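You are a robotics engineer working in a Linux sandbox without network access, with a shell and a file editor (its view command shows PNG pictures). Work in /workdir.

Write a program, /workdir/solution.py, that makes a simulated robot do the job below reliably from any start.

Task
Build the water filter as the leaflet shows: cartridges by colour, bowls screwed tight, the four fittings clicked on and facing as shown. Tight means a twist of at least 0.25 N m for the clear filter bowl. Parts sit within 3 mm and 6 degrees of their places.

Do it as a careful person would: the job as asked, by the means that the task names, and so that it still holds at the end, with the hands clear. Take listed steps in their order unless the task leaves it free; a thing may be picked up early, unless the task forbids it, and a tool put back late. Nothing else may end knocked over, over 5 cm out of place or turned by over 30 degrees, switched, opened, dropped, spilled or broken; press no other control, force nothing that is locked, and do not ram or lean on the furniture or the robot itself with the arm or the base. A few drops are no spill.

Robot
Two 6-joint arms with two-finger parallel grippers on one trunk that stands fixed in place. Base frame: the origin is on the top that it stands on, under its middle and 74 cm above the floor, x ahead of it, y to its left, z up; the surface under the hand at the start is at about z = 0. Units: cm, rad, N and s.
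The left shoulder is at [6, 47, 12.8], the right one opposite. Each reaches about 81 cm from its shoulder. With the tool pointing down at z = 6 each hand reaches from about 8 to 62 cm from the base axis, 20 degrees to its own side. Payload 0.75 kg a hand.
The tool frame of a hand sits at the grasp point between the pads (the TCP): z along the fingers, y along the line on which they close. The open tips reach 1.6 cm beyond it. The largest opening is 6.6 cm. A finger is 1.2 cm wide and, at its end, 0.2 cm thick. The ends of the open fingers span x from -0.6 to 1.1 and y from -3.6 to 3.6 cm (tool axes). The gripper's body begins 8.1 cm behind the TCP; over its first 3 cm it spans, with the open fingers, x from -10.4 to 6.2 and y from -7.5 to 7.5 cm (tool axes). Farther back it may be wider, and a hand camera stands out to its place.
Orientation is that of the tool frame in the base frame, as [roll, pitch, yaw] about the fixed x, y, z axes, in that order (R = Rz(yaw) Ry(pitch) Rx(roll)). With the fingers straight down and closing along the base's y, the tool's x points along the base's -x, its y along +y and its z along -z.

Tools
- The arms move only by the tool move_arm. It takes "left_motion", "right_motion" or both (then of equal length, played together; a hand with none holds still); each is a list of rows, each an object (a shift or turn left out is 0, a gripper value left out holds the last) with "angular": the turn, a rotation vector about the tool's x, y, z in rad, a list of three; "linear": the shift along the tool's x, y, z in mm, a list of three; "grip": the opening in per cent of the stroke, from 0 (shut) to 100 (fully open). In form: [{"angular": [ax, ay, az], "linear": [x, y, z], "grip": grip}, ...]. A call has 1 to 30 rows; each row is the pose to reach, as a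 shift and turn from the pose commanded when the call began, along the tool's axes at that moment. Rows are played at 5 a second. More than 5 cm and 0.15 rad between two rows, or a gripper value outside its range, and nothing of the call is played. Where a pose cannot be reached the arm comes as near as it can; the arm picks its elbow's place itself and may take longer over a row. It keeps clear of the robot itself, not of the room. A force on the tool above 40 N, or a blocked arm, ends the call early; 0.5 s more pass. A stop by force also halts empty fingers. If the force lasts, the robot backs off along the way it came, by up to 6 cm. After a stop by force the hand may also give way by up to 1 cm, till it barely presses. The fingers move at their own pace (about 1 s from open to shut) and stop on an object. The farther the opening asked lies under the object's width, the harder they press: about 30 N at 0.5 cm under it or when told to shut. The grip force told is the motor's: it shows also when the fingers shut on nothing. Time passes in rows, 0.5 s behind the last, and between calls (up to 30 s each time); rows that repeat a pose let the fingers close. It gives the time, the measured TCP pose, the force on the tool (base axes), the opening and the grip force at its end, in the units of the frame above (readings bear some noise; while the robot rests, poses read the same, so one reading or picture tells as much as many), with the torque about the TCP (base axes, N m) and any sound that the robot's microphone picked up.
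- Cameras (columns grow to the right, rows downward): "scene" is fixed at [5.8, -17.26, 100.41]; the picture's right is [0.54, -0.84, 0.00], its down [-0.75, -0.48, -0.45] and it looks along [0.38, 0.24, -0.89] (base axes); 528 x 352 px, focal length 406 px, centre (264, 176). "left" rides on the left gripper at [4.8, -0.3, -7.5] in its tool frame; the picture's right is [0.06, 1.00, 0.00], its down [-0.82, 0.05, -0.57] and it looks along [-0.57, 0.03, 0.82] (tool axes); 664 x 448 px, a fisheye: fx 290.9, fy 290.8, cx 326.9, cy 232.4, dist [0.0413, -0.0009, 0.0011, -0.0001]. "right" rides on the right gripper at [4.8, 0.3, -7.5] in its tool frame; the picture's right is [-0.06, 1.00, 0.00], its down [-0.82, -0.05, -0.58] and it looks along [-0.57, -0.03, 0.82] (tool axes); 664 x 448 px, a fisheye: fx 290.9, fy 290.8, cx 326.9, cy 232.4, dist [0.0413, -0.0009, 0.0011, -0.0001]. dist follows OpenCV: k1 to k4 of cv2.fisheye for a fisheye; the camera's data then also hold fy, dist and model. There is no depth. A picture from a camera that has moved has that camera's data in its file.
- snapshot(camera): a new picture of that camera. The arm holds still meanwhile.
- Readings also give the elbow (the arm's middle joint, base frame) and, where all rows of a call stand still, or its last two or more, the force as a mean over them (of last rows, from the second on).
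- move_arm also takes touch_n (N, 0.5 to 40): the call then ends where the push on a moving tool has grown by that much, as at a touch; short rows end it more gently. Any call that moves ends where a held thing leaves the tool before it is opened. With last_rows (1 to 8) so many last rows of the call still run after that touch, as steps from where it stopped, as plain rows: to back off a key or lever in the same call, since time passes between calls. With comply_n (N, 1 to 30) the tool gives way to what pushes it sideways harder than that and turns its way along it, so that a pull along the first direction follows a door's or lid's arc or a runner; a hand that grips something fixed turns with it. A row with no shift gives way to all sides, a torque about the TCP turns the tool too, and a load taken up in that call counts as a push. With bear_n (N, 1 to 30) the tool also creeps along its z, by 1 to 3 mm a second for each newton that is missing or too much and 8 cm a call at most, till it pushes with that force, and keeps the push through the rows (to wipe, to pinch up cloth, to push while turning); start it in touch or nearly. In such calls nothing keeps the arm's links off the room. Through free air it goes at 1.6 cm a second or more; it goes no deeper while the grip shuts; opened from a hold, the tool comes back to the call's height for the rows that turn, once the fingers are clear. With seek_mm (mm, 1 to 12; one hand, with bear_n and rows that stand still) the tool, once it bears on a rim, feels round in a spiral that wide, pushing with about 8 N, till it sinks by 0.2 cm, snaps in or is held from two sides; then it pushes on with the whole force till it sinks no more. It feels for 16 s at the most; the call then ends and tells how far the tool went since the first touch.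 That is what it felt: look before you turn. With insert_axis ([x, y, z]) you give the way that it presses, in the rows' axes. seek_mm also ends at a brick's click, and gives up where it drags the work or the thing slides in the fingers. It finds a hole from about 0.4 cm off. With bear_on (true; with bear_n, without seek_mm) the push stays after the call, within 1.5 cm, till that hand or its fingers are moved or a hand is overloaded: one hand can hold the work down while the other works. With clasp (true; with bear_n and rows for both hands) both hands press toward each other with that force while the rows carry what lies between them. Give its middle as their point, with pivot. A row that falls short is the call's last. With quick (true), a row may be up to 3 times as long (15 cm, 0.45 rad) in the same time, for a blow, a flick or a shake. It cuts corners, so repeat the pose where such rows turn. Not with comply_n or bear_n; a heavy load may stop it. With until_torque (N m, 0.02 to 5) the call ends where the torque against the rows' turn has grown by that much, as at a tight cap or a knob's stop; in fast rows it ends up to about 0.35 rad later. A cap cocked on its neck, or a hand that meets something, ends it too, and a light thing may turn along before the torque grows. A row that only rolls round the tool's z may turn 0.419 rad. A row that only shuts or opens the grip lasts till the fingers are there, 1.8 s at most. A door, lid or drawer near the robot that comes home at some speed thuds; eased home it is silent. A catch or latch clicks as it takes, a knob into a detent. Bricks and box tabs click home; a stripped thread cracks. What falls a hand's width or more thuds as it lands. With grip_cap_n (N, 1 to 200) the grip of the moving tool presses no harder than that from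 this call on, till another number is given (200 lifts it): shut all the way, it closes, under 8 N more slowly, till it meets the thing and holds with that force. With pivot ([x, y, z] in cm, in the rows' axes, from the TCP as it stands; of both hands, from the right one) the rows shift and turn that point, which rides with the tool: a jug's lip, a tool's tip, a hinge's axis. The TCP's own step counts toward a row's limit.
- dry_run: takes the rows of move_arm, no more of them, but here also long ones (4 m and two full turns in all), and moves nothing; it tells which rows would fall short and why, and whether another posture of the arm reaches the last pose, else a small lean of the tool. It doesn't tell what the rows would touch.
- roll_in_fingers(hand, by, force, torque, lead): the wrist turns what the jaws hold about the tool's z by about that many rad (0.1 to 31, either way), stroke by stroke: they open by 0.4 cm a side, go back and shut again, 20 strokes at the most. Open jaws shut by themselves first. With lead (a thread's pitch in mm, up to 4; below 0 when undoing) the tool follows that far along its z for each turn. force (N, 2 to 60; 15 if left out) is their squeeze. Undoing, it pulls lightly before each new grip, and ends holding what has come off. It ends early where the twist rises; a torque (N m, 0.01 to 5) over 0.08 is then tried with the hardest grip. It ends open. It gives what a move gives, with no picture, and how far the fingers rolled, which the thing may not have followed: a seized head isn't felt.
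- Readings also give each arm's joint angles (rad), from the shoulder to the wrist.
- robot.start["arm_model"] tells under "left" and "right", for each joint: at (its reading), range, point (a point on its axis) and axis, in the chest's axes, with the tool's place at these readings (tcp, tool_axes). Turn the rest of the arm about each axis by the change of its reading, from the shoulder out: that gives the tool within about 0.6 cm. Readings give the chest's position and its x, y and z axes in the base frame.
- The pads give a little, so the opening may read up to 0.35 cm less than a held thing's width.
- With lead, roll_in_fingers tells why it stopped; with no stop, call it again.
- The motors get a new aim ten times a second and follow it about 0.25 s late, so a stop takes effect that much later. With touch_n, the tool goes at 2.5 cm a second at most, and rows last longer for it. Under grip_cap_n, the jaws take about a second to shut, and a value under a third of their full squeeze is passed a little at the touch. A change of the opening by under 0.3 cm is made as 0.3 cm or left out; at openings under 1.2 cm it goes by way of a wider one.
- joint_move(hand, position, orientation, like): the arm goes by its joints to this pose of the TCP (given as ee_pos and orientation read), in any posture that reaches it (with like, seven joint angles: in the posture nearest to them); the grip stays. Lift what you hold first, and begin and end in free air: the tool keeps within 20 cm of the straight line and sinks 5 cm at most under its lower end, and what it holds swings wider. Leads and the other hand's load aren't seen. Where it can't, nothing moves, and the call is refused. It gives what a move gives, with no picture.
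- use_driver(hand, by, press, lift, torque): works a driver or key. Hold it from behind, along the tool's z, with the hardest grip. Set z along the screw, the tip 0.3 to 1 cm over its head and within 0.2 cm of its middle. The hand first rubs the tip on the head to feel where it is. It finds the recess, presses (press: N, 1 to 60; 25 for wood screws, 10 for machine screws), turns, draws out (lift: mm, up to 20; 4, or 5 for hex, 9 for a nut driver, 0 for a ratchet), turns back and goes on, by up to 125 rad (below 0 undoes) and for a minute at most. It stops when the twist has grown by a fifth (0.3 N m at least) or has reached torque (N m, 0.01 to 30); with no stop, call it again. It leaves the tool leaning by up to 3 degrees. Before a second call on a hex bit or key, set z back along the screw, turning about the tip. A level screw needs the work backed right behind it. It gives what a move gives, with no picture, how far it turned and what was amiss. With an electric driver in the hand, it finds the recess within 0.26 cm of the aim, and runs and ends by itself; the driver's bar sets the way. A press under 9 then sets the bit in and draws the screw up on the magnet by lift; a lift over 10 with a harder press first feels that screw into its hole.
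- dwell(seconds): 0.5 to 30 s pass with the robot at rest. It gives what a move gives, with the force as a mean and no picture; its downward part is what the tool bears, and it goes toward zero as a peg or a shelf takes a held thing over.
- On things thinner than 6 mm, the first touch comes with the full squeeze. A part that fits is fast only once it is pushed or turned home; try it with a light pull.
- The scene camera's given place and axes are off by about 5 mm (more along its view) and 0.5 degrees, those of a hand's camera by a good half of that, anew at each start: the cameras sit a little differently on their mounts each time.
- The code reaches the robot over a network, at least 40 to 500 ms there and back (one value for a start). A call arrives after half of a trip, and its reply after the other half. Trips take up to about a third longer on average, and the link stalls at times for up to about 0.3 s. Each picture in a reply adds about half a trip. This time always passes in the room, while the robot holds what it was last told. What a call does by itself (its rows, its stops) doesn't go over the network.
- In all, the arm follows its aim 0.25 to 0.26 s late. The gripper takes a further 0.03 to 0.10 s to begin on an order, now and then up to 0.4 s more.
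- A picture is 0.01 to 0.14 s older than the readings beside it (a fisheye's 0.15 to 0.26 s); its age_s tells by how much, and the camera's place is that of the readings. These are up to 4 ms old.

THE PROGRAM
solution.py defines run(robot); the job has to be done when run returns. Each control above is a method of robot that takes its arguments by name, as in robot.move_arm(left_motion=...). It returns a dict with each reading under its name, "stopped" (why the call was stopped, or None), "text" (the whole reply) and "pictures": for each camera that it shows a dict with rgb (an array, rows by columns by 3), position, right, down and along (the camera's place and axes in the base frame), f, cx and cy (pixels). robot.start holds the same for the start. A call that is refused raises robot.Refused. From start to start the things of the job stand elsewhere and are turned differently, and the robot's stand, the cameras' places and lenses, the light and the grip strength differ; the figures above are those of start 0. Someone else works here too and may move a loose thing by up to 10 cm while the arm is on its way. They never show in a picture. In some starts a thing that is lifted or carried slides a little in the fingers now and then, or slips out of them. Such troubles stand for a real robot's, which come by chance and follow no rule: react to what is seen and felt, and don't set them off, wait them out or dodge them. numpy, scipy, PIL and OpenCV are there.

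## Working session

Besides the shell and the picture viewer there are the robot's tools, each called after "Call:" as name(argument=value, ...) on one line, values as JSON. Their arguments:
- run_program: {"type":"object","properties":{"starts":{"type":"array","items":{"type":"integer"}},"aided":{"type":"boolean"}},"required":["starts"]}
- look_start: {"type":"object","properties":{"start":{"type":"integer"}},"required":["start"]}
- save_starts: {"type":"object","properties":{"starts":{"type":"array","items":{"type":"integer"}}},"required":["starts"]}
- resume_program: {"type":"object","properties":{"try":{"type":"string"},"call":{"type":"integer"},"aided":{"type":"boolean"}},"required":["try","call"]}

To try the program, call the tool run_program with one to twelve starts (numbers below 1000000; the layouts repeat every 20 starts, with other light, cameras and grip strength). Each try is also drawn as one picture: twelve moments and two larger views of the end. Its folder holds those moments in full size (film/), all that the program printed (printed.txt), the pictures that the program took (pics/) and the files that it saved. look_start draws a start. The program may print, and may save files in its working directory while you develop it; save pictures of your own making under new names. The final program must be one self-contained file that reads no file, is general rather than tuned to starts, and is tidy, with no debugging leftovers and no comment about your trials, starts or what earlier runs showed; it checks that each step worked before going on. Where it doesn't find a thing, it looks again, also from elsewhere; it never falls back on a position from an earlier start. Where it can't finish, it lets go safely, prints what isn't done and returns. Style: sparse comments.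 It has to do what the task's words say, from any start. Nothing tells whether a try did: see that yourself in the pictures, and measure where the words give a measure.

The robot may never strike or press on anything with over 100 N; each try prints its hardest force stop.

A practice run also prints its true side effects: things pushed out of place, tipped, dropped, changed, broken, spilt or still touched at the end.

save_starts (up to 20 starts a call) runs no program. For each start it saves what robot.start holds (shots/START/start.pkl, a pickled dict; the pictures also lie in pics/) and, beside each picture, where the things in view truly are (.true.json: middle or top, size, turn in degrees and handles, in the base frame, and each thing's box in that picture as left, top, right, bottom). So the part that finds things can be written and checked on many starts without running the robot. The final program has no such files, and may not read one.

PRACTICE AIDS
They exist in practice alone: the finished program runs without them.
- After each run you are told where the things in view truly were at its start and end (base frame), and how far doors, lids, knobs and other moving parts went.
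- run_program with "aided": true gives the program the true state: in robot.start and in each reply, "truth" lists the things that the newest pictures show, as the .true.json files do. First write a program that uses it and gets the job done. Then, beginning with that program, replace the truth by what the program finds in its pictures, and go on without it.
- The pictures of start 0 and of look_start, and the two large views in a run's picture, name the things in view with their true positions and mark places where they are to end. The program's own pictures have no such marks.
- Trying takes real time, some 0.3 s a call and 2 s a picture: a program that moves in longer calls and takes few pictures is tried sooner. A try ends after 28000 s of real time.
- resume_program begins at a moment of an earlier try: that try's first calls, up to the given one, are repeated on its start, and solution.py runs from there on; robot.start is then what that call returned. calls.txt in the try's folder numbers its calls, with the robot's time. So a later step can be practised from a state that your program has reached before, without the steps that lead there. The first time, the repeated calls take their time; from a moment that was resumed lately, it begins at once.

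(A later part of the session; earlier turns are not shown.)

Call:
resume_program(try="006_start0", call=41, aided=true)

```text
start 0: the program ran to its end; ended at 168 s after 46 calls; force stops 0; side effects: none; picture: runs/009_start0/film.png
truly, at the start (base frame, cm): water filter base middle [40.4, -2.5, 3.3], turned -89.0 degrees; red seal ring middle [26.7, 30.7, 2.0], turned -89.0 degrees; yellow filter cartridge middle [43.3, 23.6, 4.9], turned -89.0 degrees; blue end plug middle [35.2, 30.9, 2.3], turned -89.0 degrees; red seal ring middle [26.8, 23.2, 2.0], turned -89.0 degrees; black filter cartridge middle [43.2, 31.1, 4.9], turned -89.0 degrees; blue end plug middle [35.3, 23.4, 2.3], turned -89.0 degrees; red seal ring middle [27.0, 15.7, 2.0], turned -89.0 degrees; green filter cartridge middle [43.5, 16.1, 4.9], turned -89.0 degrees; blue end plug middle [35.5, 15.9, 2.3], turned -89.0 degrees; clear filter bowl middle [43.8, -22.4, 5.8], turned -89.0 degrees; clear filter bowl middle [44.1, -32.4, 5.8], turned -89.0 degrees; clear filter bowl middle [35.1, -36.1, 5.8], turned -89.0 degrees; grey inlet elbow middle [27.2, 6.0, 2.6], turned -89.0 degrees; filter gauge middle [27.4, -3.8, 3.7], turned -89.0 degrees; red filter lever middle [27.7, -12.3, 2.5], turned -89.0 degrees
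truly, at the end (base frame, cm): water filter base middle [40.4, -2.5, 3.3], turned -89.0 degrees; red seal ring middle [26.7, 30.7, 2.0], turned -89.0 degrees; yellow filter cartridge middle [43.3, 23.6, 4.9], turned -89.0 degrees; blue end plug middle [35.2, 30.9, 2.3], turned -89.0 degrees; red seal ring middle [26.8, 23.2, 2.0], turned -89.0 degrees; black filter cartridge middle [43.2, 31.1, 4.9], turned -89.0 degrees; blue end plug middle [35.3, 23.4, 2.3], turned -89.0 degrees; red seal ring middle [27.5, 15.0, 2.0], turned -78.0 degrees; green filter cartridge middle [43.5, 16.1, 4.9], turned -89.0 degrees; blue end plug middle [35.5, 15.9, 2.3], turned -89.0 degrees; clear filter bowl middle [43.8, -22.4, 5.8], turned -89.0 degrees; clear filter bowl middle [44.1, -32.4, 5.8], turned -89.0 degrees; clear filter bowl middle [35.1, -36.1, 5.8], turned -89.0 degrees; grey inlet elbow middle [27.2, 6.0, 2.6], turned -89.0 degrees; filter gauge middle [27.4, -3.8, 3.7], turned -89.0 degrees; red filter lever middle [27.7, -12.3, 2.5], turned -89.0 degrees
4.0 3.98 3.98 0.8 None ([27.1, 15.6, 2.0], -88.0, 0)
4.6 4.62 4.62 0.8 None ([27.3, 15.5, 2.0], -83.0, 1)
5.0 5.01 5.01 0.0 None ([27.4, 15.2, 2.0], -79.0, 3)
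4.6 4.6 4.6 0.0 None ([27.5, 15.0, 2.0], -78.0, 0)
5.15 5.11 5.11 0.1 None ([27.5, 15.0, 2.0], -78.0, 0)
4.8 4.81 4.81 0.1 None ([27.5, 15.0, 2.0], -78.0, 0)
5.25 5.22 5.22 0.0 None ([27.5, 15.0, 2.0], -78.0, 0)
4.9 4.9 4.9 0.1 None ([27.5, 15.0, 2.0], -78.0, 0)
5.35 5.31 5.31 0.1 None ([27.5, 15.0, 2.0], -78.0, 0)
5.0 5.01 5.01 0.2 None ([27.5, 15.0, 2.0], -78.0, 0)
5.45 5.41 5.41 0.2 None ([27.5, 15.0, 2.0], -78.0, 0)
5.1 5.11 5.11 0.1 None ([27.5, 15.0, 2.0], -78.0, 0)
5.55 5.52 5.52 0.0 None ([27.5, 15.0, 2.0], -78.0, 0)
```

```bash
cd /workdir; wc -l src/*.py dev/*.py; cat src/a_geom.py src/b_vision.py
```

```text
   56 src/a_geom.py
  310 src/b_vision.py
   77 src/c_parts.py
   48 src/d_chain.py
  159 src/e_arm.py
  111 src/f_bench.py
  178 src/g_job.py
    9 dev/build.py
   11 dev/data.py
   70 dev/harness.py
   60 dev/kin0.py
   30 dev/lib0.py
   16 dev/mont.py
   12 dev/plot.py
   25 dev/show.py
   52 dev/vis.py
   19 dev/x1.py
    8 dev/x2.py
   25 dev/x_hyst.py
 1276 total
import cv2
import numpy as np
from scipy.spatial import ConvexHull
from scipy.spatial.transform import Rotation

X, Y, Z = np.eye(3)


def turn(w):
    return cv2.Rodrigues(np.array(w, float))[0]


def turn_of(R):
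    return Rotation.from_matrix(R).as_rotvec()


def frame(p=(0, 0, 0), R=np.eye(3)):
    T = np.eye(4)
    T[:3, :3], T[:3, 3] = R, p
    return T


def inv(T):
    return frame(-T[:3, :3].T @ T[:3, 3], T[:3, :3].T)


def carry(T, P):
    return np.asarray(P, float) @ T[:3, :3].T + T[:3, 3]


def twist(x, about=(0, 0, 0)):
    """Shift x[:3] and turn x[3:6] about a point."""
    R = turn(x[3:6])
    return frame(x[:3] + about - R @ about, R)


def unit(v):
    return v / (np.linalg.norm(v, axis=-1, keepdims=True) + 1e-12)


def norm(v):
    return float(np.linalg.norm(v))


def gap(T, goal):
    """The shift and turn from one pose to another, in the axes they are given in."""
    return np.r_[goal[:3, 3] - T[:3, 3], turn_of(goal[:3, :3] @ T[:3, :3].T)]


def upright(p, yaw=0.0):
    return frame(p, turn(Z * yaw))


def pointing(heading, lean):
    """The tool's axes with the fingers down, leaning toward a heading with the camera beneath."""
    return turn(Z * heading) @ turn(-Y * lean) @ np.diag([-1.0, 1, -1])


class Solid:
    """A convex piece of one colour."""

    def __init__(self, points, colour=None, weight=1.0):
        hull = ConvexHull(points)
        self.colour, self.weight = colour, weight
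        self.points = hull.points[hull.vertices]
        self.centre = (self.points.min(0) + self.points.max(0)) / 2
        self.radius = np.linalg.norm(self.points - self.centre, axis=1).max()
        self.planes, face = np.unique(hull.equations.round(6), axis=0, return_inverse=True)
        face = face.ravel()
        f, k = np.nonzero(face[:, None] < face[hull.neighbors])
        self.faces = np.c_[face[f], face[hull.neighbors[f, k]]]
        self.a = hull.points[hull.simplices[f, (k + 1) % 3]]
        self.b = hull.points[hull.simplices[f, (k + 2) % 3]]

    def outline(self, eye, step):
        """Points on the silhouette, `step` radians apart, with their outward normals."""
        front = self.planes[:, :3] @ eye + self.planes[:, 3] > 0
        rim = front[self.faces[:, 0]] != front[self.faces[:, 1]]
        a, b = self.a[rim], self.b[rim]
        n = np.cross(a - eye, b - eye)
        span = np.arctan2(np.linalg.norm(n, axis=1), np.sum((a - eye) * (b - eye), axis=1))
        n = unit(n) * np.sign(n @ (eye - self.centre))[:, None]
        run = np.cumsum(span)
        at = np.arange(step / 2, span.sum(), max(step, span.sum() / 160))
        i = np.searchsorted(run, at)
        return b[i] + (a[i] - b[i]) * ((run[i] - at) / span[i])[:, None], n[i]

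    def hit(self, eye, rays):
        """Distance along each ray at which it enters the piece."""
        depth = np.full(len(rays), np.inf)
        to = self.centre - eye
        near = np.nonzero(to @ to - np.maximum(rays @ to, 0) ** 2 < self.radius ** 2)[0]
        slope = rays[near] @ self.planes[:, :3].T + 1e-12
        t = -(self.planes[:, :3] @ eye + self.planes[:, 3]) / slope
        enter = np.where(slope < 0, t, 0).max(1)
        through = enter < np.where(slope > 0, t, np.inf).min(1)
        depth[near[through]] = enter[through]
        return depth


def lathe(profile, colour=None, at=(0, 0, 0), axis=Z, weight=1.0, sides=32):
    """A convex solid of revolution from (radius, height) pairs."""
    u = unit(np.cross(axis, X if abs(axis[0]) < 0.9 else Y))
    a = np.arange(sides)[:, None] * 2 * np.pi / sides
    circle = np.cos(a) * u + np.sin(a) * np.cross(axis, u)
    return Solid(np.vstack([circle * r + axis * h + at for r, h in profile]), colour, weight)


def block(low, high, colour=None, bevel=0.0, weight=1.0):
    """A box; a bevel rounds its edges."""
    signs = np.array([[x, y, z] for x in (-1, 1) for y in (-1, 1) for z in (-1, 1)])
    middle, half = np.add(low, high) / 2, np.subtract(high, low) / 2 - bevel
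    ball = unit(np.array([[x, y, z] for x in (0, 1) for y in (0, 1) for z in (0, 1)][1:], float))
    return Solid(np.vstack([middle + s * (half + bevel * ball) for s in signs]), colour, weight)


class Tube:
    """A round bar along a path."""

    def __init__(self, path, radius, colour, weight=1.0):
        run = np.r_[0, np.cumsum(np.linalg.norm(np.diff(path, axis=0), axis=1))]
        at = np.arange(0, run[-1], radius / 2)
        self.path = np.array([np.interp(at, run, c) for c in np.transpose(path)]).T
        self.along = unit(np.gradient(self.path, axis=0))
        self.radius, self.colour, self.weight = radius, colour, weight

    def outline(self, eye, step):
        stride = max(1, round(2 * step * norm(self.path[0] - eye) / self.radius))
        path = self.path[::stride]
        across = unit(np.cross(self.along[::stride], path - eye))
        back = self.radius * (eye - path) / np.sum((eye - path) ** 2, axis=1, keepdims=True)
        n = unit(np.vstack([back + across, back - across]))
        return np.vstack([path, path]) + self.radius * n, n

    def hit(self, eye, rays):
        to = self.path - eye
        ahead = rays @ to.T
        inside = self.radius ** 2 - np.sum(to ** 2, axis=1) + ahead ** 2
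        return np.where((inside > 0) & (ahead > 0), ahead - np.sqrt(np.abs(inside)), np.inf).min(1)


COLOURS = {
    'red': (lambda r, g, b: r - np.maximum(g, b), 0.5),
    'blue': (lambda r, g, b: b - r, 0.45),
    'yellow': (lambda r, g, b: (r + g) / 2 - b, 0.35),
    'green': (lambda r, g, b: g - r, 0.25),
    'dark': (lambda r, g, b: -np.maximum(np.maximum(r, g), b), None),
    'white': (lambda r, g, b: 1.5 * np.minimum(np.minimum(r, g), b), None),
    'glass': (lambda r, g, b: 2 * (b - r), None),
    'grey': (lambda r, g, b: 5 * (r + b - 2 * g), None),
    'chrome': (lambda r, g, b: g + b, None),
}


class View:
    """A picture with its camera; `read` is the camera's pose as the robot tells it."""

    def __init__(self, picture):
        self.rgb = np.asarray(picture['rgb'], np.float32)
        self.size = np.array(self.rgb.shape[1::-1])
        axes = np.array([picture[k] for k in ('right', 'down', 'along')], float).T
        self.read = frame(picture['position'], Rotation.from_matrix(axes).as_matrix())
        self.f = np.array([picture['f'], picture.get('fy', picture['f'])])
        self.c = np.array([picture['cx'], picture['cy']]) - 0.5
        self.dist = picture.get('dist')
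        self.fisheye = picture.get('model') == 'fisheye'
        self.slopes = {}

    def bend(self, angle):
        if not self.fisheye:
            return np.tan(np.minimum(angle, 1.5))
        return angle * np.polyval(np.r_[self.dist[::-1], 1], angle ** 2)

    def pixel(self, P):
        off = np.hypot(P[..., 0], P[..., 1]) + 1e-12
        return P[..., :2] * (self.bend(np.arctan2(off, P[..., 2])) / off)[..., None] * self.f + self.c

    def ray(self, uv):
        xy = (np.asarray(uv, float) - self.c) / self.f
        table = np.linspace(0, 1.5, 600)
        angle = np.interp(np.linalg.norm(xy, axis=-1), self.bend(table), table)[..., None]
        return np.concatenate([unit(xy) * np.sin(angle), np.cos(angle)], axis=-1)

    def inside(self, uv, margin=4):
        ok = np.all((uv > margin) & (uv < self.size - 1 - margin), axis=-1)
        return ok & (np.linalg.norm(uv - self.c, axis=-1) < self.size[0] / 2 - 8) if self.fisheye else ok

    def sample(self, uv):
        uv = uv.astype(np.float32)
        return cv2.remap(self.rgb, uv[..., 0], uv[..., 1], cv2.INTER_LINEAR, borderMode=cv2.BORDER_REPLICATE)

    def shade(self, colour, rgb=None):
        """How much each pixel is of a colour."""
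        rgb = np.log((self.rgb if rgb is None else rgb) + 12)
        return COLOURS[colour][0](rgb[..., 0], rgb[..., 1], rgb[..., 2])

    def slope(self, colour):
        """The blurred gradient of a colour."""
        if colour not in self.slopes:
            shade, least = self.shade(colour), COLOURS[colour][1]
            shade = cv2.GaussianBlur(np.clip(shade, 0.3 * least, 1.5 * least) if least else shade, (0, 0), 1.8)
            self.slopes[colour] = np.dstack([cv2.Sobel(shade, cv2.CV_32F, *d) for d in ((1, 0), (0, 1))])
        return self.slopes[colour]


def first_hit(scene, rays):
    """For rays of the camera: the depth and colour of the first piece of the scene they meet."""
    depth, colour = np.full(len(rays), np.inf), np.full(len(rays), '', object)
    for pieces, T in scene:
        eye, local = inv(T)[:3, 3], rays @ T[:3, :3]
        for piece in pieces:
            d = piece.hit(eye, local)
            nearer = d < depth
            depth[nearer], colour[nearer] = d[nearer], piece.colour
    return depth, colour


class Edges:
    """The visible outline of a model at pose T in the camera's frame."""

    def __init__(self, view, pieces, T, others=(), spacing=3.0):
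        self.view = view
        eye = inv(T)[:3, 3]
        found = [(*p.outline(eye, spacing / view.f[0]), i) for i, p in enumerate(pieces) if p.colour and p.weight]
        P, N = np.vstack([f[0] for f in found]), np.vstack([f[1] for f in found])
        index = np.concatenate([np.full(len(f[0]), f[2]) for f in found])
        colour = np.array([p.colour for p in pieces], object)[index]
        Pc, Nc = carry(T, P), N @ T[:3, :3].T
        uv, depth = view.pixel(Pc), np.linalg.norm(Pc, axis=1)
        scene = [(pieces, T), *others]
        _, colour_in = first_hit(scene, unit(unit(Pc) - 2 * Nc / view.f[0]))
        depth_on, _ = first_hit(scene, unit(unit(Pc) + 0.3 * Nc / view.f[0]))
        depth_out, colour_out = first_hit(scene, unit(unit(Pc) + 3 * Nc / view.f[0]))
        seen = view.inside(uv) & (colour_in == colour) & (colour_out != colour) & (depth_on > depth - 0.05)
        seen &= (depth_out > depth) | (np.not_equal(colour_out, None) & (depth_out > depth - 0.5))
        seen &= (colour != 'glass') | (colour_out != 'blue')
        along = view.pixel(Pc + 0.01 * unit(np.cross(Pc, Nc))) - uv
        normal = unit(along[:, ::-1] * [1, -1])
        normal *= np.sign(np.sum(normal * (view.pixel(Pc + 0.01 * Nc) - uv), axis=1))[:, None]
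        self.P, self.uv, self.normal = P[seen], uv[seen], normal[seen]
        self.colour, self.index = colour[seen], index[seen]
        self.weight = np.array([p.weight for p in pieces])[self.index]

    def response(self, uv, reach):
        """Strength of an edge of the right kind at whole pixels along each normal."""
        steps = np.arange(-reach - 2, reach + 3)
        line = uv[:, None] + steps[:, None] * self.normal[:, None]
        side = self.normal[:, None, ::-1] * [1, -1]
        rgb = sum(self.view.sample(line + k * side) for k in (-1, 0, 1)) / 3
        change = np.linalg.norm(rgb[:, 2:] - rgb[:, :-2], axis=2)
        score = np.zeros((len(uv), 2 * reach + 1))
        for colour in set(self.colour):
            mine = self.colour == colour
            shade, least = self.view.shade(colour, rgb[mine]), COLOURS[colour][1]
            score[mine] = shade[:, :-4] - shade[:, 4:]
            if colour == 'chrome':
                shade = np.log(rgb[mine] + 12)
                score[mine] = 2.5 * np.abs(shade[:, :-4] - shade[:, 4:]).max(2)
            if least:
                score[mine] *= np.clip(2 * shade[:, :-4] / least - 1, 0, 1) * np.clip(1.5 - shade[:, 4:] / np.maximum(shade[:, :-4], 0.01), 0.5, 1)
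        return np.clip(score, 0, 0.6) * self.view.inside(line[:, 2:-2], 2), change

    def search(self, reach):
        """Looks along each normal for the edge; keeps its pixel and how sure it is."""
        score, change = self.response(self.uv, reach)
        left, mid, right = change[:, :-2], change[:, 1:-1], change[:, 2:]
        offset = np.arange(-reach, reach + 1)
        peak = score * (mid >= left) * (mid > right) * np.clip(mid / 12, 0, 1) * (mid / (mid.max(1, keepdims=True) + 1e-6)) ** 0.3
        i, k = np.arange(len(score)), np.argmax(peak * np.exp(-0.5 * (offset / reach) ** 2), axis=1)
        fine = 0.5 * (left[i, k] - right[i, k]) / np.minimum(left[i, k] - 2 * mid[i, k] + right[i, k], -1e-6)
        self.found = self.uv + (offset[k] + np.clip(fine, -0.5, 0.5))[:, None] * self.normal
        self.sure = np.clip((peak[i, k] - 0.08) / 0.2, 0, 1)

    def tinted(self):
        """Where a piece that has no hue shows one."""
        hue = np.ptp(np.log(self.view.sample((self.uv - 3 * self.normal)[None])[0] + 12), axis=1)
        return (hue > 0.45) & np.isin(self.colour, ('dark', 'white', 'grey'))

    def pixels(self, T):
        return self.view.pixel(carry(T, self.P))

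    def misfit(self, T):
        return np.sum((self.pixels(T) - self.found) * self.normal, axis=1)

    def support(self, uv):
        """For each of many placings of the outline: the share of it that lies on edges."""
        uv, score = uv.astype(np.float32), np.zeros(len(uv))
        for colour in set(self.colour):
            mine = self.colour == colour
            slope = cv2.remap(self.view.slope(colour), uv[:, mine, 0], uv[:, mine, 1], cv2.INTER_NEAREST)
            fall = -np.sum(slope * self.normal[mine], axis=2)
            score += np.clip(2.5 * (np.abs(fall) if colour == 'chrome' else fall), 0, 1) @ self.weight[mine]
        return score / (self.weight.sum() + 5)


class Fit:
    """Lays a model on a picture's edges.

    place(x) is its pose in the camera's frame, for `size` unknowns x of unit spread;
    others(T) lists what else is in view when it stands at T.
    """

    def __init__(self, view, pieces, place, size, others, rough=True):
        self.place, self.x, self.cov = place, np.zeros(size), np.eye(size)
        self.share = self.count = 0

        def edges(spacing):
            T = place(self.x)
            return Edges(view, pieces, T, others(T), spacing)

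        if rough:
            self.scatter(edges(5.0))
        for reach in (6, 4, 3, 2):
            self.edges = edges(3.0)
            if len(self.edges.P) < 10:
                return
            self.refine(self.edges, reach)
        self.good = (np.abs(self.edges.misfit(place(self.x))) < 1.2) & (self.edges.sure > 0.3) & ~self.edges.tinted()
        self.count = self.good @ self.edges.weight
        self.share = self.count / self.edges.weight.sum()

    def slopes(self, measure):
        now = measure(self.place(self.x))
        return now, np.array([measure(self.place(self.x + 1e-3 * d)) - now for d in np.eye(len(self.x))]) / 1e-3

    def scatter(self, edges):
        """Tries many placings along the unknowns that move the outline most."""
        if len(edges.P) < 6:
            return
        uv, J = self.slopes(edges.pixels)
        ways, size, _ = np.linalg.svd(J.reshape(len(J), -1), full_matrices=False)
        ways = ways[:, size > 0.7 * np.sqrt(len(uv))]
        J, best, random = np.tensordot(ways.T, J, 1), np.zeros((1, ways.shape[1])), np.random.default_rng(0)
        for scale, count in ((1.3, 4000), (0.35, 1500), (0.12, 800)):
            tries = best[random.integers(len(best), size=count)] + scale * random.normal(size=(count, len(J)))
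            tries = np.vstack([best, tries])
            score = edges.support(uv + np.tensordot(tries, J, 1)) - 0.004 * np.sum(tries ** 2, axis=1)
            best = tries[np.argsort(-score)[:20]]
        self.x = ways @ best[0]

    def refine(self, edges, reach):
        edges.search(reach)
        r, J = self.slopes(edges.misfit)
        step, least = np.zeros(len(J)), max(0.6, reach / 4)
        for width in np.geomspace(reach, least, 6):
            w = edges.sure * edges.weight / (1 + ((r + step @ J) / width) ** 2) ** 2 / (2 * least) ** 2
            self.cov = np.linalg.inv((J * w) @ J.T + np.eye(len(J)))
            step = -self.cov @ (J @ (w * r) + self.x)
        self.x = self.x + step


def scan(view, camera, pieces, cells, size, others):
    """The best supported pose in each cell of a level grid, the best first."""
    found = []
    for cell in cells:
        T = inv(camera) @ cell
        if not view.inside(view.pixel(T[:3, 3]), 0):
            continue
        edges = Edges(view, pieces, T, others, spacing=4.0)
        if len(edges.P) < 12:
            continue
        steps = np.linspace(-size / 2, size / 2, int(size * view.f[0] / norm(T[:3, 3]) / 3) + 2)
        shifts = np.array([[x, y, 0] for x in steps for y in steps])
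        score = edges.support(view.pixel(carry(T, edges.P) + (shifts @ camera[:3, :3])[:, None]))
        found.append((score.max(), frame(shifts[score.argmax()]) @ cell))
    return sorted(found, key=lambda f: -f[0])
```

```bash
cd /workdir; cat src/c_parts.py src/d_chain.py src/e_arm.py
```

```text
class Kind:
    """A sort of part. Its frame stands under its middle, with x away from the robot when it is fitted."""

    def __init__(self, name, pieces, posts, grasp=(0, 0, 0), dip=1.5, width=0.0, rest=frame(), faces=False):
        self.name, self.pieces, self.faces = name, pieces, faces
        self.posts = np.array(posts, float)  # upright cylinders round it: x, y, radius, top
        self.top = self.posts[:, 3].max()
        self.grasp, self.dip, self.width = np.array(grasp, float), dip, width  # the tips go `dip` below `grasp`
        self.rest = rest  # how it stands on the mat


def cartridge(colour, name):
    return Kind(name + ' cartridge', [
        lathe([(1.84, 0), (1.84, 0.62)], 'white', weight=0.3),
        lathe([(1.8, 0.62), (1.8, 7.2)], colour),
        lathe([(1.84, 7.2), (1.84, 7.8)], 'white'),
        lathe([(0.6, 7.8), (0.6, 7.81)], 'dark'),
    ], [(0, 0, 1.85, 7.8)], (0, 0, 6.2), 1.5, 3.62)


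CIRCLE = np.array([[np.cos(a), np.sin(a), 0] for a in np.linspace(0, 2 * np.pi, 49)])
ARCH = CIRCLE[:25, [0, 2, 1]]
RING = Kind('seal ring', [Tube(2.64 * CIRCLE + 0.24 * Z, 0.24, 'red')], [(0, 0, 2.9, 0.5)], (0, 0, 0.24), 0.7, 5.76, frame(0.74 * Z))
CARTRIDGES = {'yellow': cartridge('yellow', 'yellow'), 'dark': cartridge('dark', 'black'), 'green': cartridge('green', 'green')}
PLUG = Kind('end plug', [
    lathe([(1.49, 1.04), (1.49, 1.32), (1.41, 1.4)], 'blue'),
    lathe([(0.79, 1.4), (0.79, 2.3), (0.69, 2.4)], 'blue'),
], [(0, 0, 1.5, 2.4)], (0, 0, 2.0), 0.5, 1.58, frame(0.1 * Z))
BOWL = Kind('bowl', [
    lathe([(2.9, 0), (2.9, 1.8)], 'blue'),
    lathe([(2.7, 1.8), (2.7, 9.1), (2.2, 9.6)], 'glass'),
], [(0, 0, 2.9, 9.6)], (0, 0, 8.0), 1.3, 5.4)
ELBOW = Kind('inlet elbow', [
    lathe([(0.99, 0), (0.99, 2.9), (0.68, 3.2)], 'grey'),
    lathe([(0.81, 0), (0.81, 2.3)], 'grey', 2.4 * Z, Y),
    lathe([(0.64, 2.3), (0.64, 2.6)], 'blue', 2.4 * Z, Y),
], [(0, 0, 1, 3.2), (0, 1.8, 0.9, 3.2)], (0, 0.8, 2.4), 1.2, 3.6, faces=True)
GAUGE = Kind('gauge', [
    lathe([(0.98, 0), (0.98, 2.1)], 'dark'),
    lathe([(1.56, 0.81), (1.69, 0.68), (1.69, -0.66), (1.56, -0.79)], 'dark', 3.7 * Z, X),
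    lathe([(1.49, -0.79), (1.49, -0.84)], 'white', 3.7 * Z, X),
], [(0, 0.8, 1, 5.4), (0, -0.8, 1, 5.4)], (0, 0, 3.7), 1.2, 3.38, faces=True)
LEVER = Kind('lever', [
    lathe([(0.975, 0), (0.975, 2.14)], 'red'),
    block((-3.4, -0.49, 2.0), (0.9, 0.49, 3.0), 'red', 0.29),
], [(0, 0, 1, 3), (-2.4, 0, 1, 3)], (0, 0, 1.5), 1.0, 1.95, faces=True)
SPOUT = Kind('spout', [
    lathe([(0.98, 0), (0.98, 2.2)], 'chrome'),
    Tube(np.vstack([2.2 * Z, 2.4 * ARCH[:13] + [-2.4, 0, 8.15], 1.25 * ARCH[12:] + [-3.95, 0, 9.3], [-5.2, 0, 8]]), 0.47, 'chrome'),
], [(0, 0, 1, 11), (-2.6, 0, 1, 11), (-5.2, 0, 1, 11)], (0, 0, 6.0), 1.5, 0.94, frame(R=turn(-0.085 * Y)), faces=True)

SLAB = 2.6
SOCKETS = [np.array([2.4, y, SLAB]) for y in (8.6, 0, -8.6)]
PINS = {kind: np.array([-4.41, y, SLAB]) for kind, y in ((ELBOW, 11.6), (GAUGE, 4.3), (LEVER, -4.3), (SPOUT, -11.6))}
BASE = Kind('base', [
    block((-6.4, -13.8, 0.25), (6.4, 13.8, SLAB), 'white', 0.35, 0.5),
    *[block(s + [-5.007, -1.293, -0.01], s + [-3.313, 1.293, 0.01], c) for s, c in zip(SOCKETS, CARTRIDGES)],
    *[lathe([(0.487, 0), (0.487, 1.08), (0.365, 1.29)], 'yellow', p) for p in PINS.values()],
    *[lathe([(2.3, 0), (2.3, 1.4)], 'white', s, weight=0) for s in SOCKETS],
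    *[lathe([(1.94, 1.415), (1.94, 1.425)], 'dark', s, weight=0.4) for s in SOCKETS],
], [(x, y, 3.4, SLAB) for x in (-3.5, 3.5) for y in np.linspace(-11, 11, 6)]
    + [(*s[:2], 2.3, SLAB + 1.9) for s in SOCKETS] + [(*p[:2], 0.5, SLAB + 1.3) for p in PINS.values()])

FINGER = [
    (np.array([[0.945, 0.03, 1.552], [0.915, 0.18, 1.5], [-0.049, -0.007, 1.465], [1.692, 2.073, -2.5],
               [-1.47, 0.381, -2.5], [2.0, 0.15, -2.5], [-1.17, 1.2, -2.5]]), 'dark'),
    (np.array([[2.3, 0.1, -2.2], [2.0, 2.2, -2.2], [-1.5, 0.25, -2.2], [3.4, 0.1, -5.2], [-2.8, 0.55, -5.4],
               [3.4, 2.6, -5.2], [2.2, 2.6, -8], [-2.8, 0.55, -8], [-2.8, 2.6, -8], [2.2, 0.5, -8]]), None),
]
HOUSING = np.array([(x, y, -8.1) for x in (-2.2, 2.2) for y in np.linspace(-7.5, 7.5, 9)]
                   + [(x, y, z) for x, z in ((6.2, -8.3), (5.2, -7.2)) for y in (-1, 1)]
                   + [(x, y, z) for x, z in ((-10.4, -12), (-8.8, -10.5), (-6, -11), (-3.5, -9.3), (2.6, -12), (2.6, -16))
                      for y in (-2.4, 0, 2.4)])


def fingers(opening):
    return [Solid((points + Y * opening / 2) * [1, side, 1], colour) for side in (1, -1) for points, colour in FINGER]
JOINTS = [0, 1, 3, 4, 5, 6]
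ARM_SCALE = np.array([1, 1, 1, 20, 20, 20])


class Chain:
    """The geometry of one arm."""

    def __init__(self, start, side):
        model = start['arm_model'][side]
        chest = frame(start['chest position'], Rotation.from_matrix(np.transpose(start['chest axes'])).as_matrix())
        self.at, self.range = np.array(model['at'])[JOINTS], np.array(model['range'])[JOINTS]
        self.point = carry(chest, np.array(model['point'])[JOINTS])
        self.axis = unit(np.array(model['axis'])[JOINTS] @ chest[:3, :3].T)
        self.tool = chest @ frame(model['tcp'], Rotation.from_matrix(np.transpose(model['tool_axes'])).as_matrix())
        self.shoulder = self.point[1]

    def links(self, q):
        R, t, points, axes = np.eye(3), np.zeros(3), [], []
        for axis, point, angle in zip(self.axis, self.point, q - self.at):
            points.append(R @ point + t)
            axes.append(R @ axis)
            R = R @ turn(axis * angle)
            t = points[-1] - R @ point
        return frame(t, R) @ self.tool, np.array(points), np.array(axes)

    def pose(self, q):
        return self.links(q)[0]

    def jacobian(self, q):
        T, points, axes = self.links(q)
        return T, np.vstack([np.cross(axes, T[:3, 3] - points).T, axes.T])

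    def solve(self, goal, q):
        """The joint angles near q that come closest to a pose, and by how much they miss it."""
        for _ in range(60):
            T, J = self.jacobian(q)
            miss, J = ARM_SCALE * gap(T, goal), ARM_SCALE[:, None] * J
            if norm(miss) < 1e-3:
                break
            step = np.linalg.solve(J.T @ J + 0.2 * np.eye(6), J.T @ miss)
            q = np.clip(q + step * min(1, 0.4 / np.abs(step).max()), *self.range.T)
        return q, norm(miss)

    def load(self, q):
        """About what the arm's weight asks of the shoulder and the elbow, in N m."""
        T, p, axes = self.links(q)
        middles = np.array([0.25 * p[1] + 0.75 * p[2], (p[2] + p[4]) / 2, 0.55 * p[4] + 0.45 * T[:3, 3]])
        return np.array([np.sum(np.cross(middles[k - 1:] - p[k], -0.077 * Z) @ axes[k]) for k in (1, 2)])
STROKE = 6.6
MAT = 1.0

# What is learnt of an arm from pictures of the base: joint offsets, sag, the hand's own error, the base's place.
DOUBT = np.r_[[0.035] * 6, [0.002] * 2, [0.1] * 3, [0.008] * 3, 2.0, 2.0, 0.3, 0.06]
DRIFT = np.r_[[0.0] * 8, [0.03] * 3, [0.0015] * 3, 0.02, 0.02, 0, 0.0005]
# Joint friction: how far each joint trails its aim, and the least step worth breaking it loose for.
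TRAIL = np.array([2.2, 5.0, 6.5, 2.5, 5.5, 3.5]) * 1e-3
LEAST = np.array([0.6, 1.0, 1.0, 1.5, 1.5, 3.0]) * 1e-3


class Trouble(Exception):
    """A step didn't go as it should."""


class Arm:
    """One arm. Poses of its hand are those of the real fingers, not of the readings."""

    def __init__(self, robot, side):
        self.robot, self.side, self.sign = robot, side, 1 if side == 'left' else -1
        self.chain = Chain(robot.start, side)
        self.take(robot.start)
        self.aim, self.aim_known = self.q, False
        self.bias = np.zeros((2, 6))
        self.told_mount = inv(self.chain.pose(self.q)) @ View(robot.start['pictures'][side]).read
        self.mount, self.mount_share = self.told_mount, 0
        self.x, self.doubt = np.zeros(len(DOUBT)), np.diag(DOUBT ** 2)
        self.width, self.held, self.hold = STROKE, None, None

    def take(self, reply):
        def read(name):
            return np.array(reply[f'{self.side}_{name}'], float)

        tool = frame(read('ee_pos'), Rotation.from_euler('xyz', read('orientation')).as_matrix())
        self.q = self.chain.solve(tool, read('joint angles')[JOINTS])[0]
        self.opening, self.force, self.torque = float(read('opening')), read('wrist_force'), read('torque')
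        self.reply = reply

    def offsets(self, q, x):
        return x[:6] + np.r_[0, x[6:8] * (self.chain.load(q) - (6, 3)), 0, 0, 0]

    def hand(self, q=None, x=None):
        q, x = self.q if q is None else q, self.x if x is None else x
        return self.chain.pose(q + self.offsets(q, x)) @ twist(x[8:14])

    def base(self, x=None):
        x = self.x if x is None else x
        return upright(x[14:17], x[17])

    def joints(self, hand, q):
        """The readings at which the hand has a pose, and by how much that is out of reach."""
        true, miss = self.chain.solve(hand @ inv(twist(self.x[8:14])), q + self.x[:6])
        return true - self.offsets(true - self.x[:6], self.x), miss

    def reaches(self, hand, bend=0.6):
        to = hand[:3, 3] - 20 * hand[:3, 2] - self.chain.shoulder
        if not 17 < norm(to) < 60:
            return False
        waist = np.pi / 2 + self.sign * np.arctan2(to[1], to[0])
        q, miss = self.joints(hand, np.array([waist, 0.3, 1.3, 0, 1.2, 0]))
        return miss < 0.05 and q[2] > bend and np.all((q > self.chain.range[:, 0] + 0.1) & (q < self.chain.range[:, 1] - 0.1))

    def lag(self, q, way):
        """Where the joints come to rest, relative to their aims, after moving in the given ways."""
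        load = self.chain.load(q)[0]
        middle, trail = self.bias.mean(0), TRAIL + (self.bias[0] - self.bias[1]) / 2
        middle[1:3] += 3.1e-3 * load + 3e-3, 6e-3
        trail[1] += 2.05e-3 * abs(load)
        return middle - way * trail

    def call(self, control, **how):
        """Runs a control that leaves the motors' aim unknown."""
        self.take(getattr(self.robot, control)(**how))
        self.aim, self.aim_known = self.q - self.lag(self.q, 0), False
        return self.reply

    def send(self, aims, **how):
        """Plays joint aims; tells whether all were played."""
        poses = [self.chain.pose(self.aim)]
        for aim in aims:
            last, step = poses[-1], gap(poses[-1], self.chain.pose(aim))
            parts = int(max(norm(step[:3]) / 4.8, norm(step[3:]) / 0.145)) + 1
            poses += [twist(step * (k + 1) / parts, last[:3, 3]) @ last for k in range(parts)]
        for first in range(0, len(poses) - 1, 30):
            steps = [inv(poses[first]) @ T for T in poses[first + 1:first + 31]]
            rows = [{'linear': (10 * T[:3, 3]).tolist(), 'angular': turn_of(T[:3, :3]).tolist(),
                     'grip': 100 * self.width / STROKE} for T in steps]
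            known = self.aim_known
            reply = self.call('move_arm', **{self.side + '_motion': rows}, **how)
            if reply['stopped'] or 'out of reach' in reply['text'] or 'bear_n' in how:
                return False
            self.aim, self.aim_known = aims[-1], known
        return True

    def follow(self, hands, rest=1, free=True, **how):
        """Leads the hand through poses, allowing for the joints' friction."""
        q, way, aims = self.q, np.zeros(6), []
        for hand in hands:
            goal, miss = self.joints(hand, q)
            if miss > 0.5:
                raise Trouble(f'the {self.side} arm cannot reach {hand[:3, 3].round()}')
            way, q = np.clip(way + (goal - q) / LEAST, -1, 1), goal
            aims.append(q - self.lag(q, way))
        done = self.send(aims + aims[-1:] * rest, **how)
        if done and free:
            off = np.clip(self.q - q, -0.012, 0.012) * (np.abs(way) == 1)
            self.bias += off * np.array([0.3 - 0.12 * way, 0.3 + 0.12 * way])
        return done

    def move(self, *goals, step=2.0, **how):
        """Moves in straight lines, easing in and out."""
        hands = [self.hand()]
        for goal in goals:
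            start, way = hands[-1], gap(hands[-1], goal)
            rows = max(norm(way[:3]) / step, norm(way[3:]) / 0.09)
            shares = np.linspace(0, 1, int(1.25 * rows) + 2)[1:]
            shares -= 0.08 * np.sin(2 * np.pi * shares)
            hands += [twist(way * s, start[:3, 3]) @ start for s in shares]
        return self.follow(hands[1:], **how)

    def settle(self, goal, within, point=(0, 0, 0), tries=6):
        """Nudges the hand till a point that rides with it is where the goal puts it."""
        for _ in range(tries):
            hand = self.hand()
            off = carry(goal, point) - carry(hand, point)
            if norm(off[:2]) < within and abs(off[2]) < max(0.12, within) and norm(gap(hand, goal)[3:]) < 0.02:
                return True
            self.move(goal, step=1.0)
        return False

    def regain(self):
        """In free air: gives the motors a known aim again."""
        if not self.aim_known:
            aim = self.aim
            T = self.chain.pose(aim)
            self.call('joint_move', hand=self.side, position=T[:3, 3].tolist(), like=np.insert(aim, 2, 0).tolist(),
                      orientation=Rotation.from_matrix(T[:3, :3]).as_euler('xyz').tolist())
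            self.aim, self.aim_known = aim, True

    def grip(self, width, force=200):
        self.width = float(np.clip(width, 0, STROKE))
        self.send([self.aim] * 3, grip_cap_n=force)

    def look(self):
        view = View(self.robot.snapshot(camera=self.side)['pictures'][self.side])
        self.q = view.q = self.chain.solve(view.read @ inv(self.told_mount), self.q)[0]
        view.arm, view.fingers = self, fingers(self.opening)
        return view

    def camera(self, view, x=None):
        return self.hand(view.q, x) @ self.mount

    def find_fingers(self, view):
        """Measures where the camera sits on the hand."""
        spread = np.array([0.3, 0.3, 0.35, 0.005, 0.005, 0.005])
        fit = Fit(view, view.fingers, lambda x: twist(x * spread) @ inv(self.told_mount), 6, lambda T: [])
        if fit.share > self.mount_share:
            self.mount, self.mount_share = inv(fit.place(fit.x)), fit.share
        return fit
```

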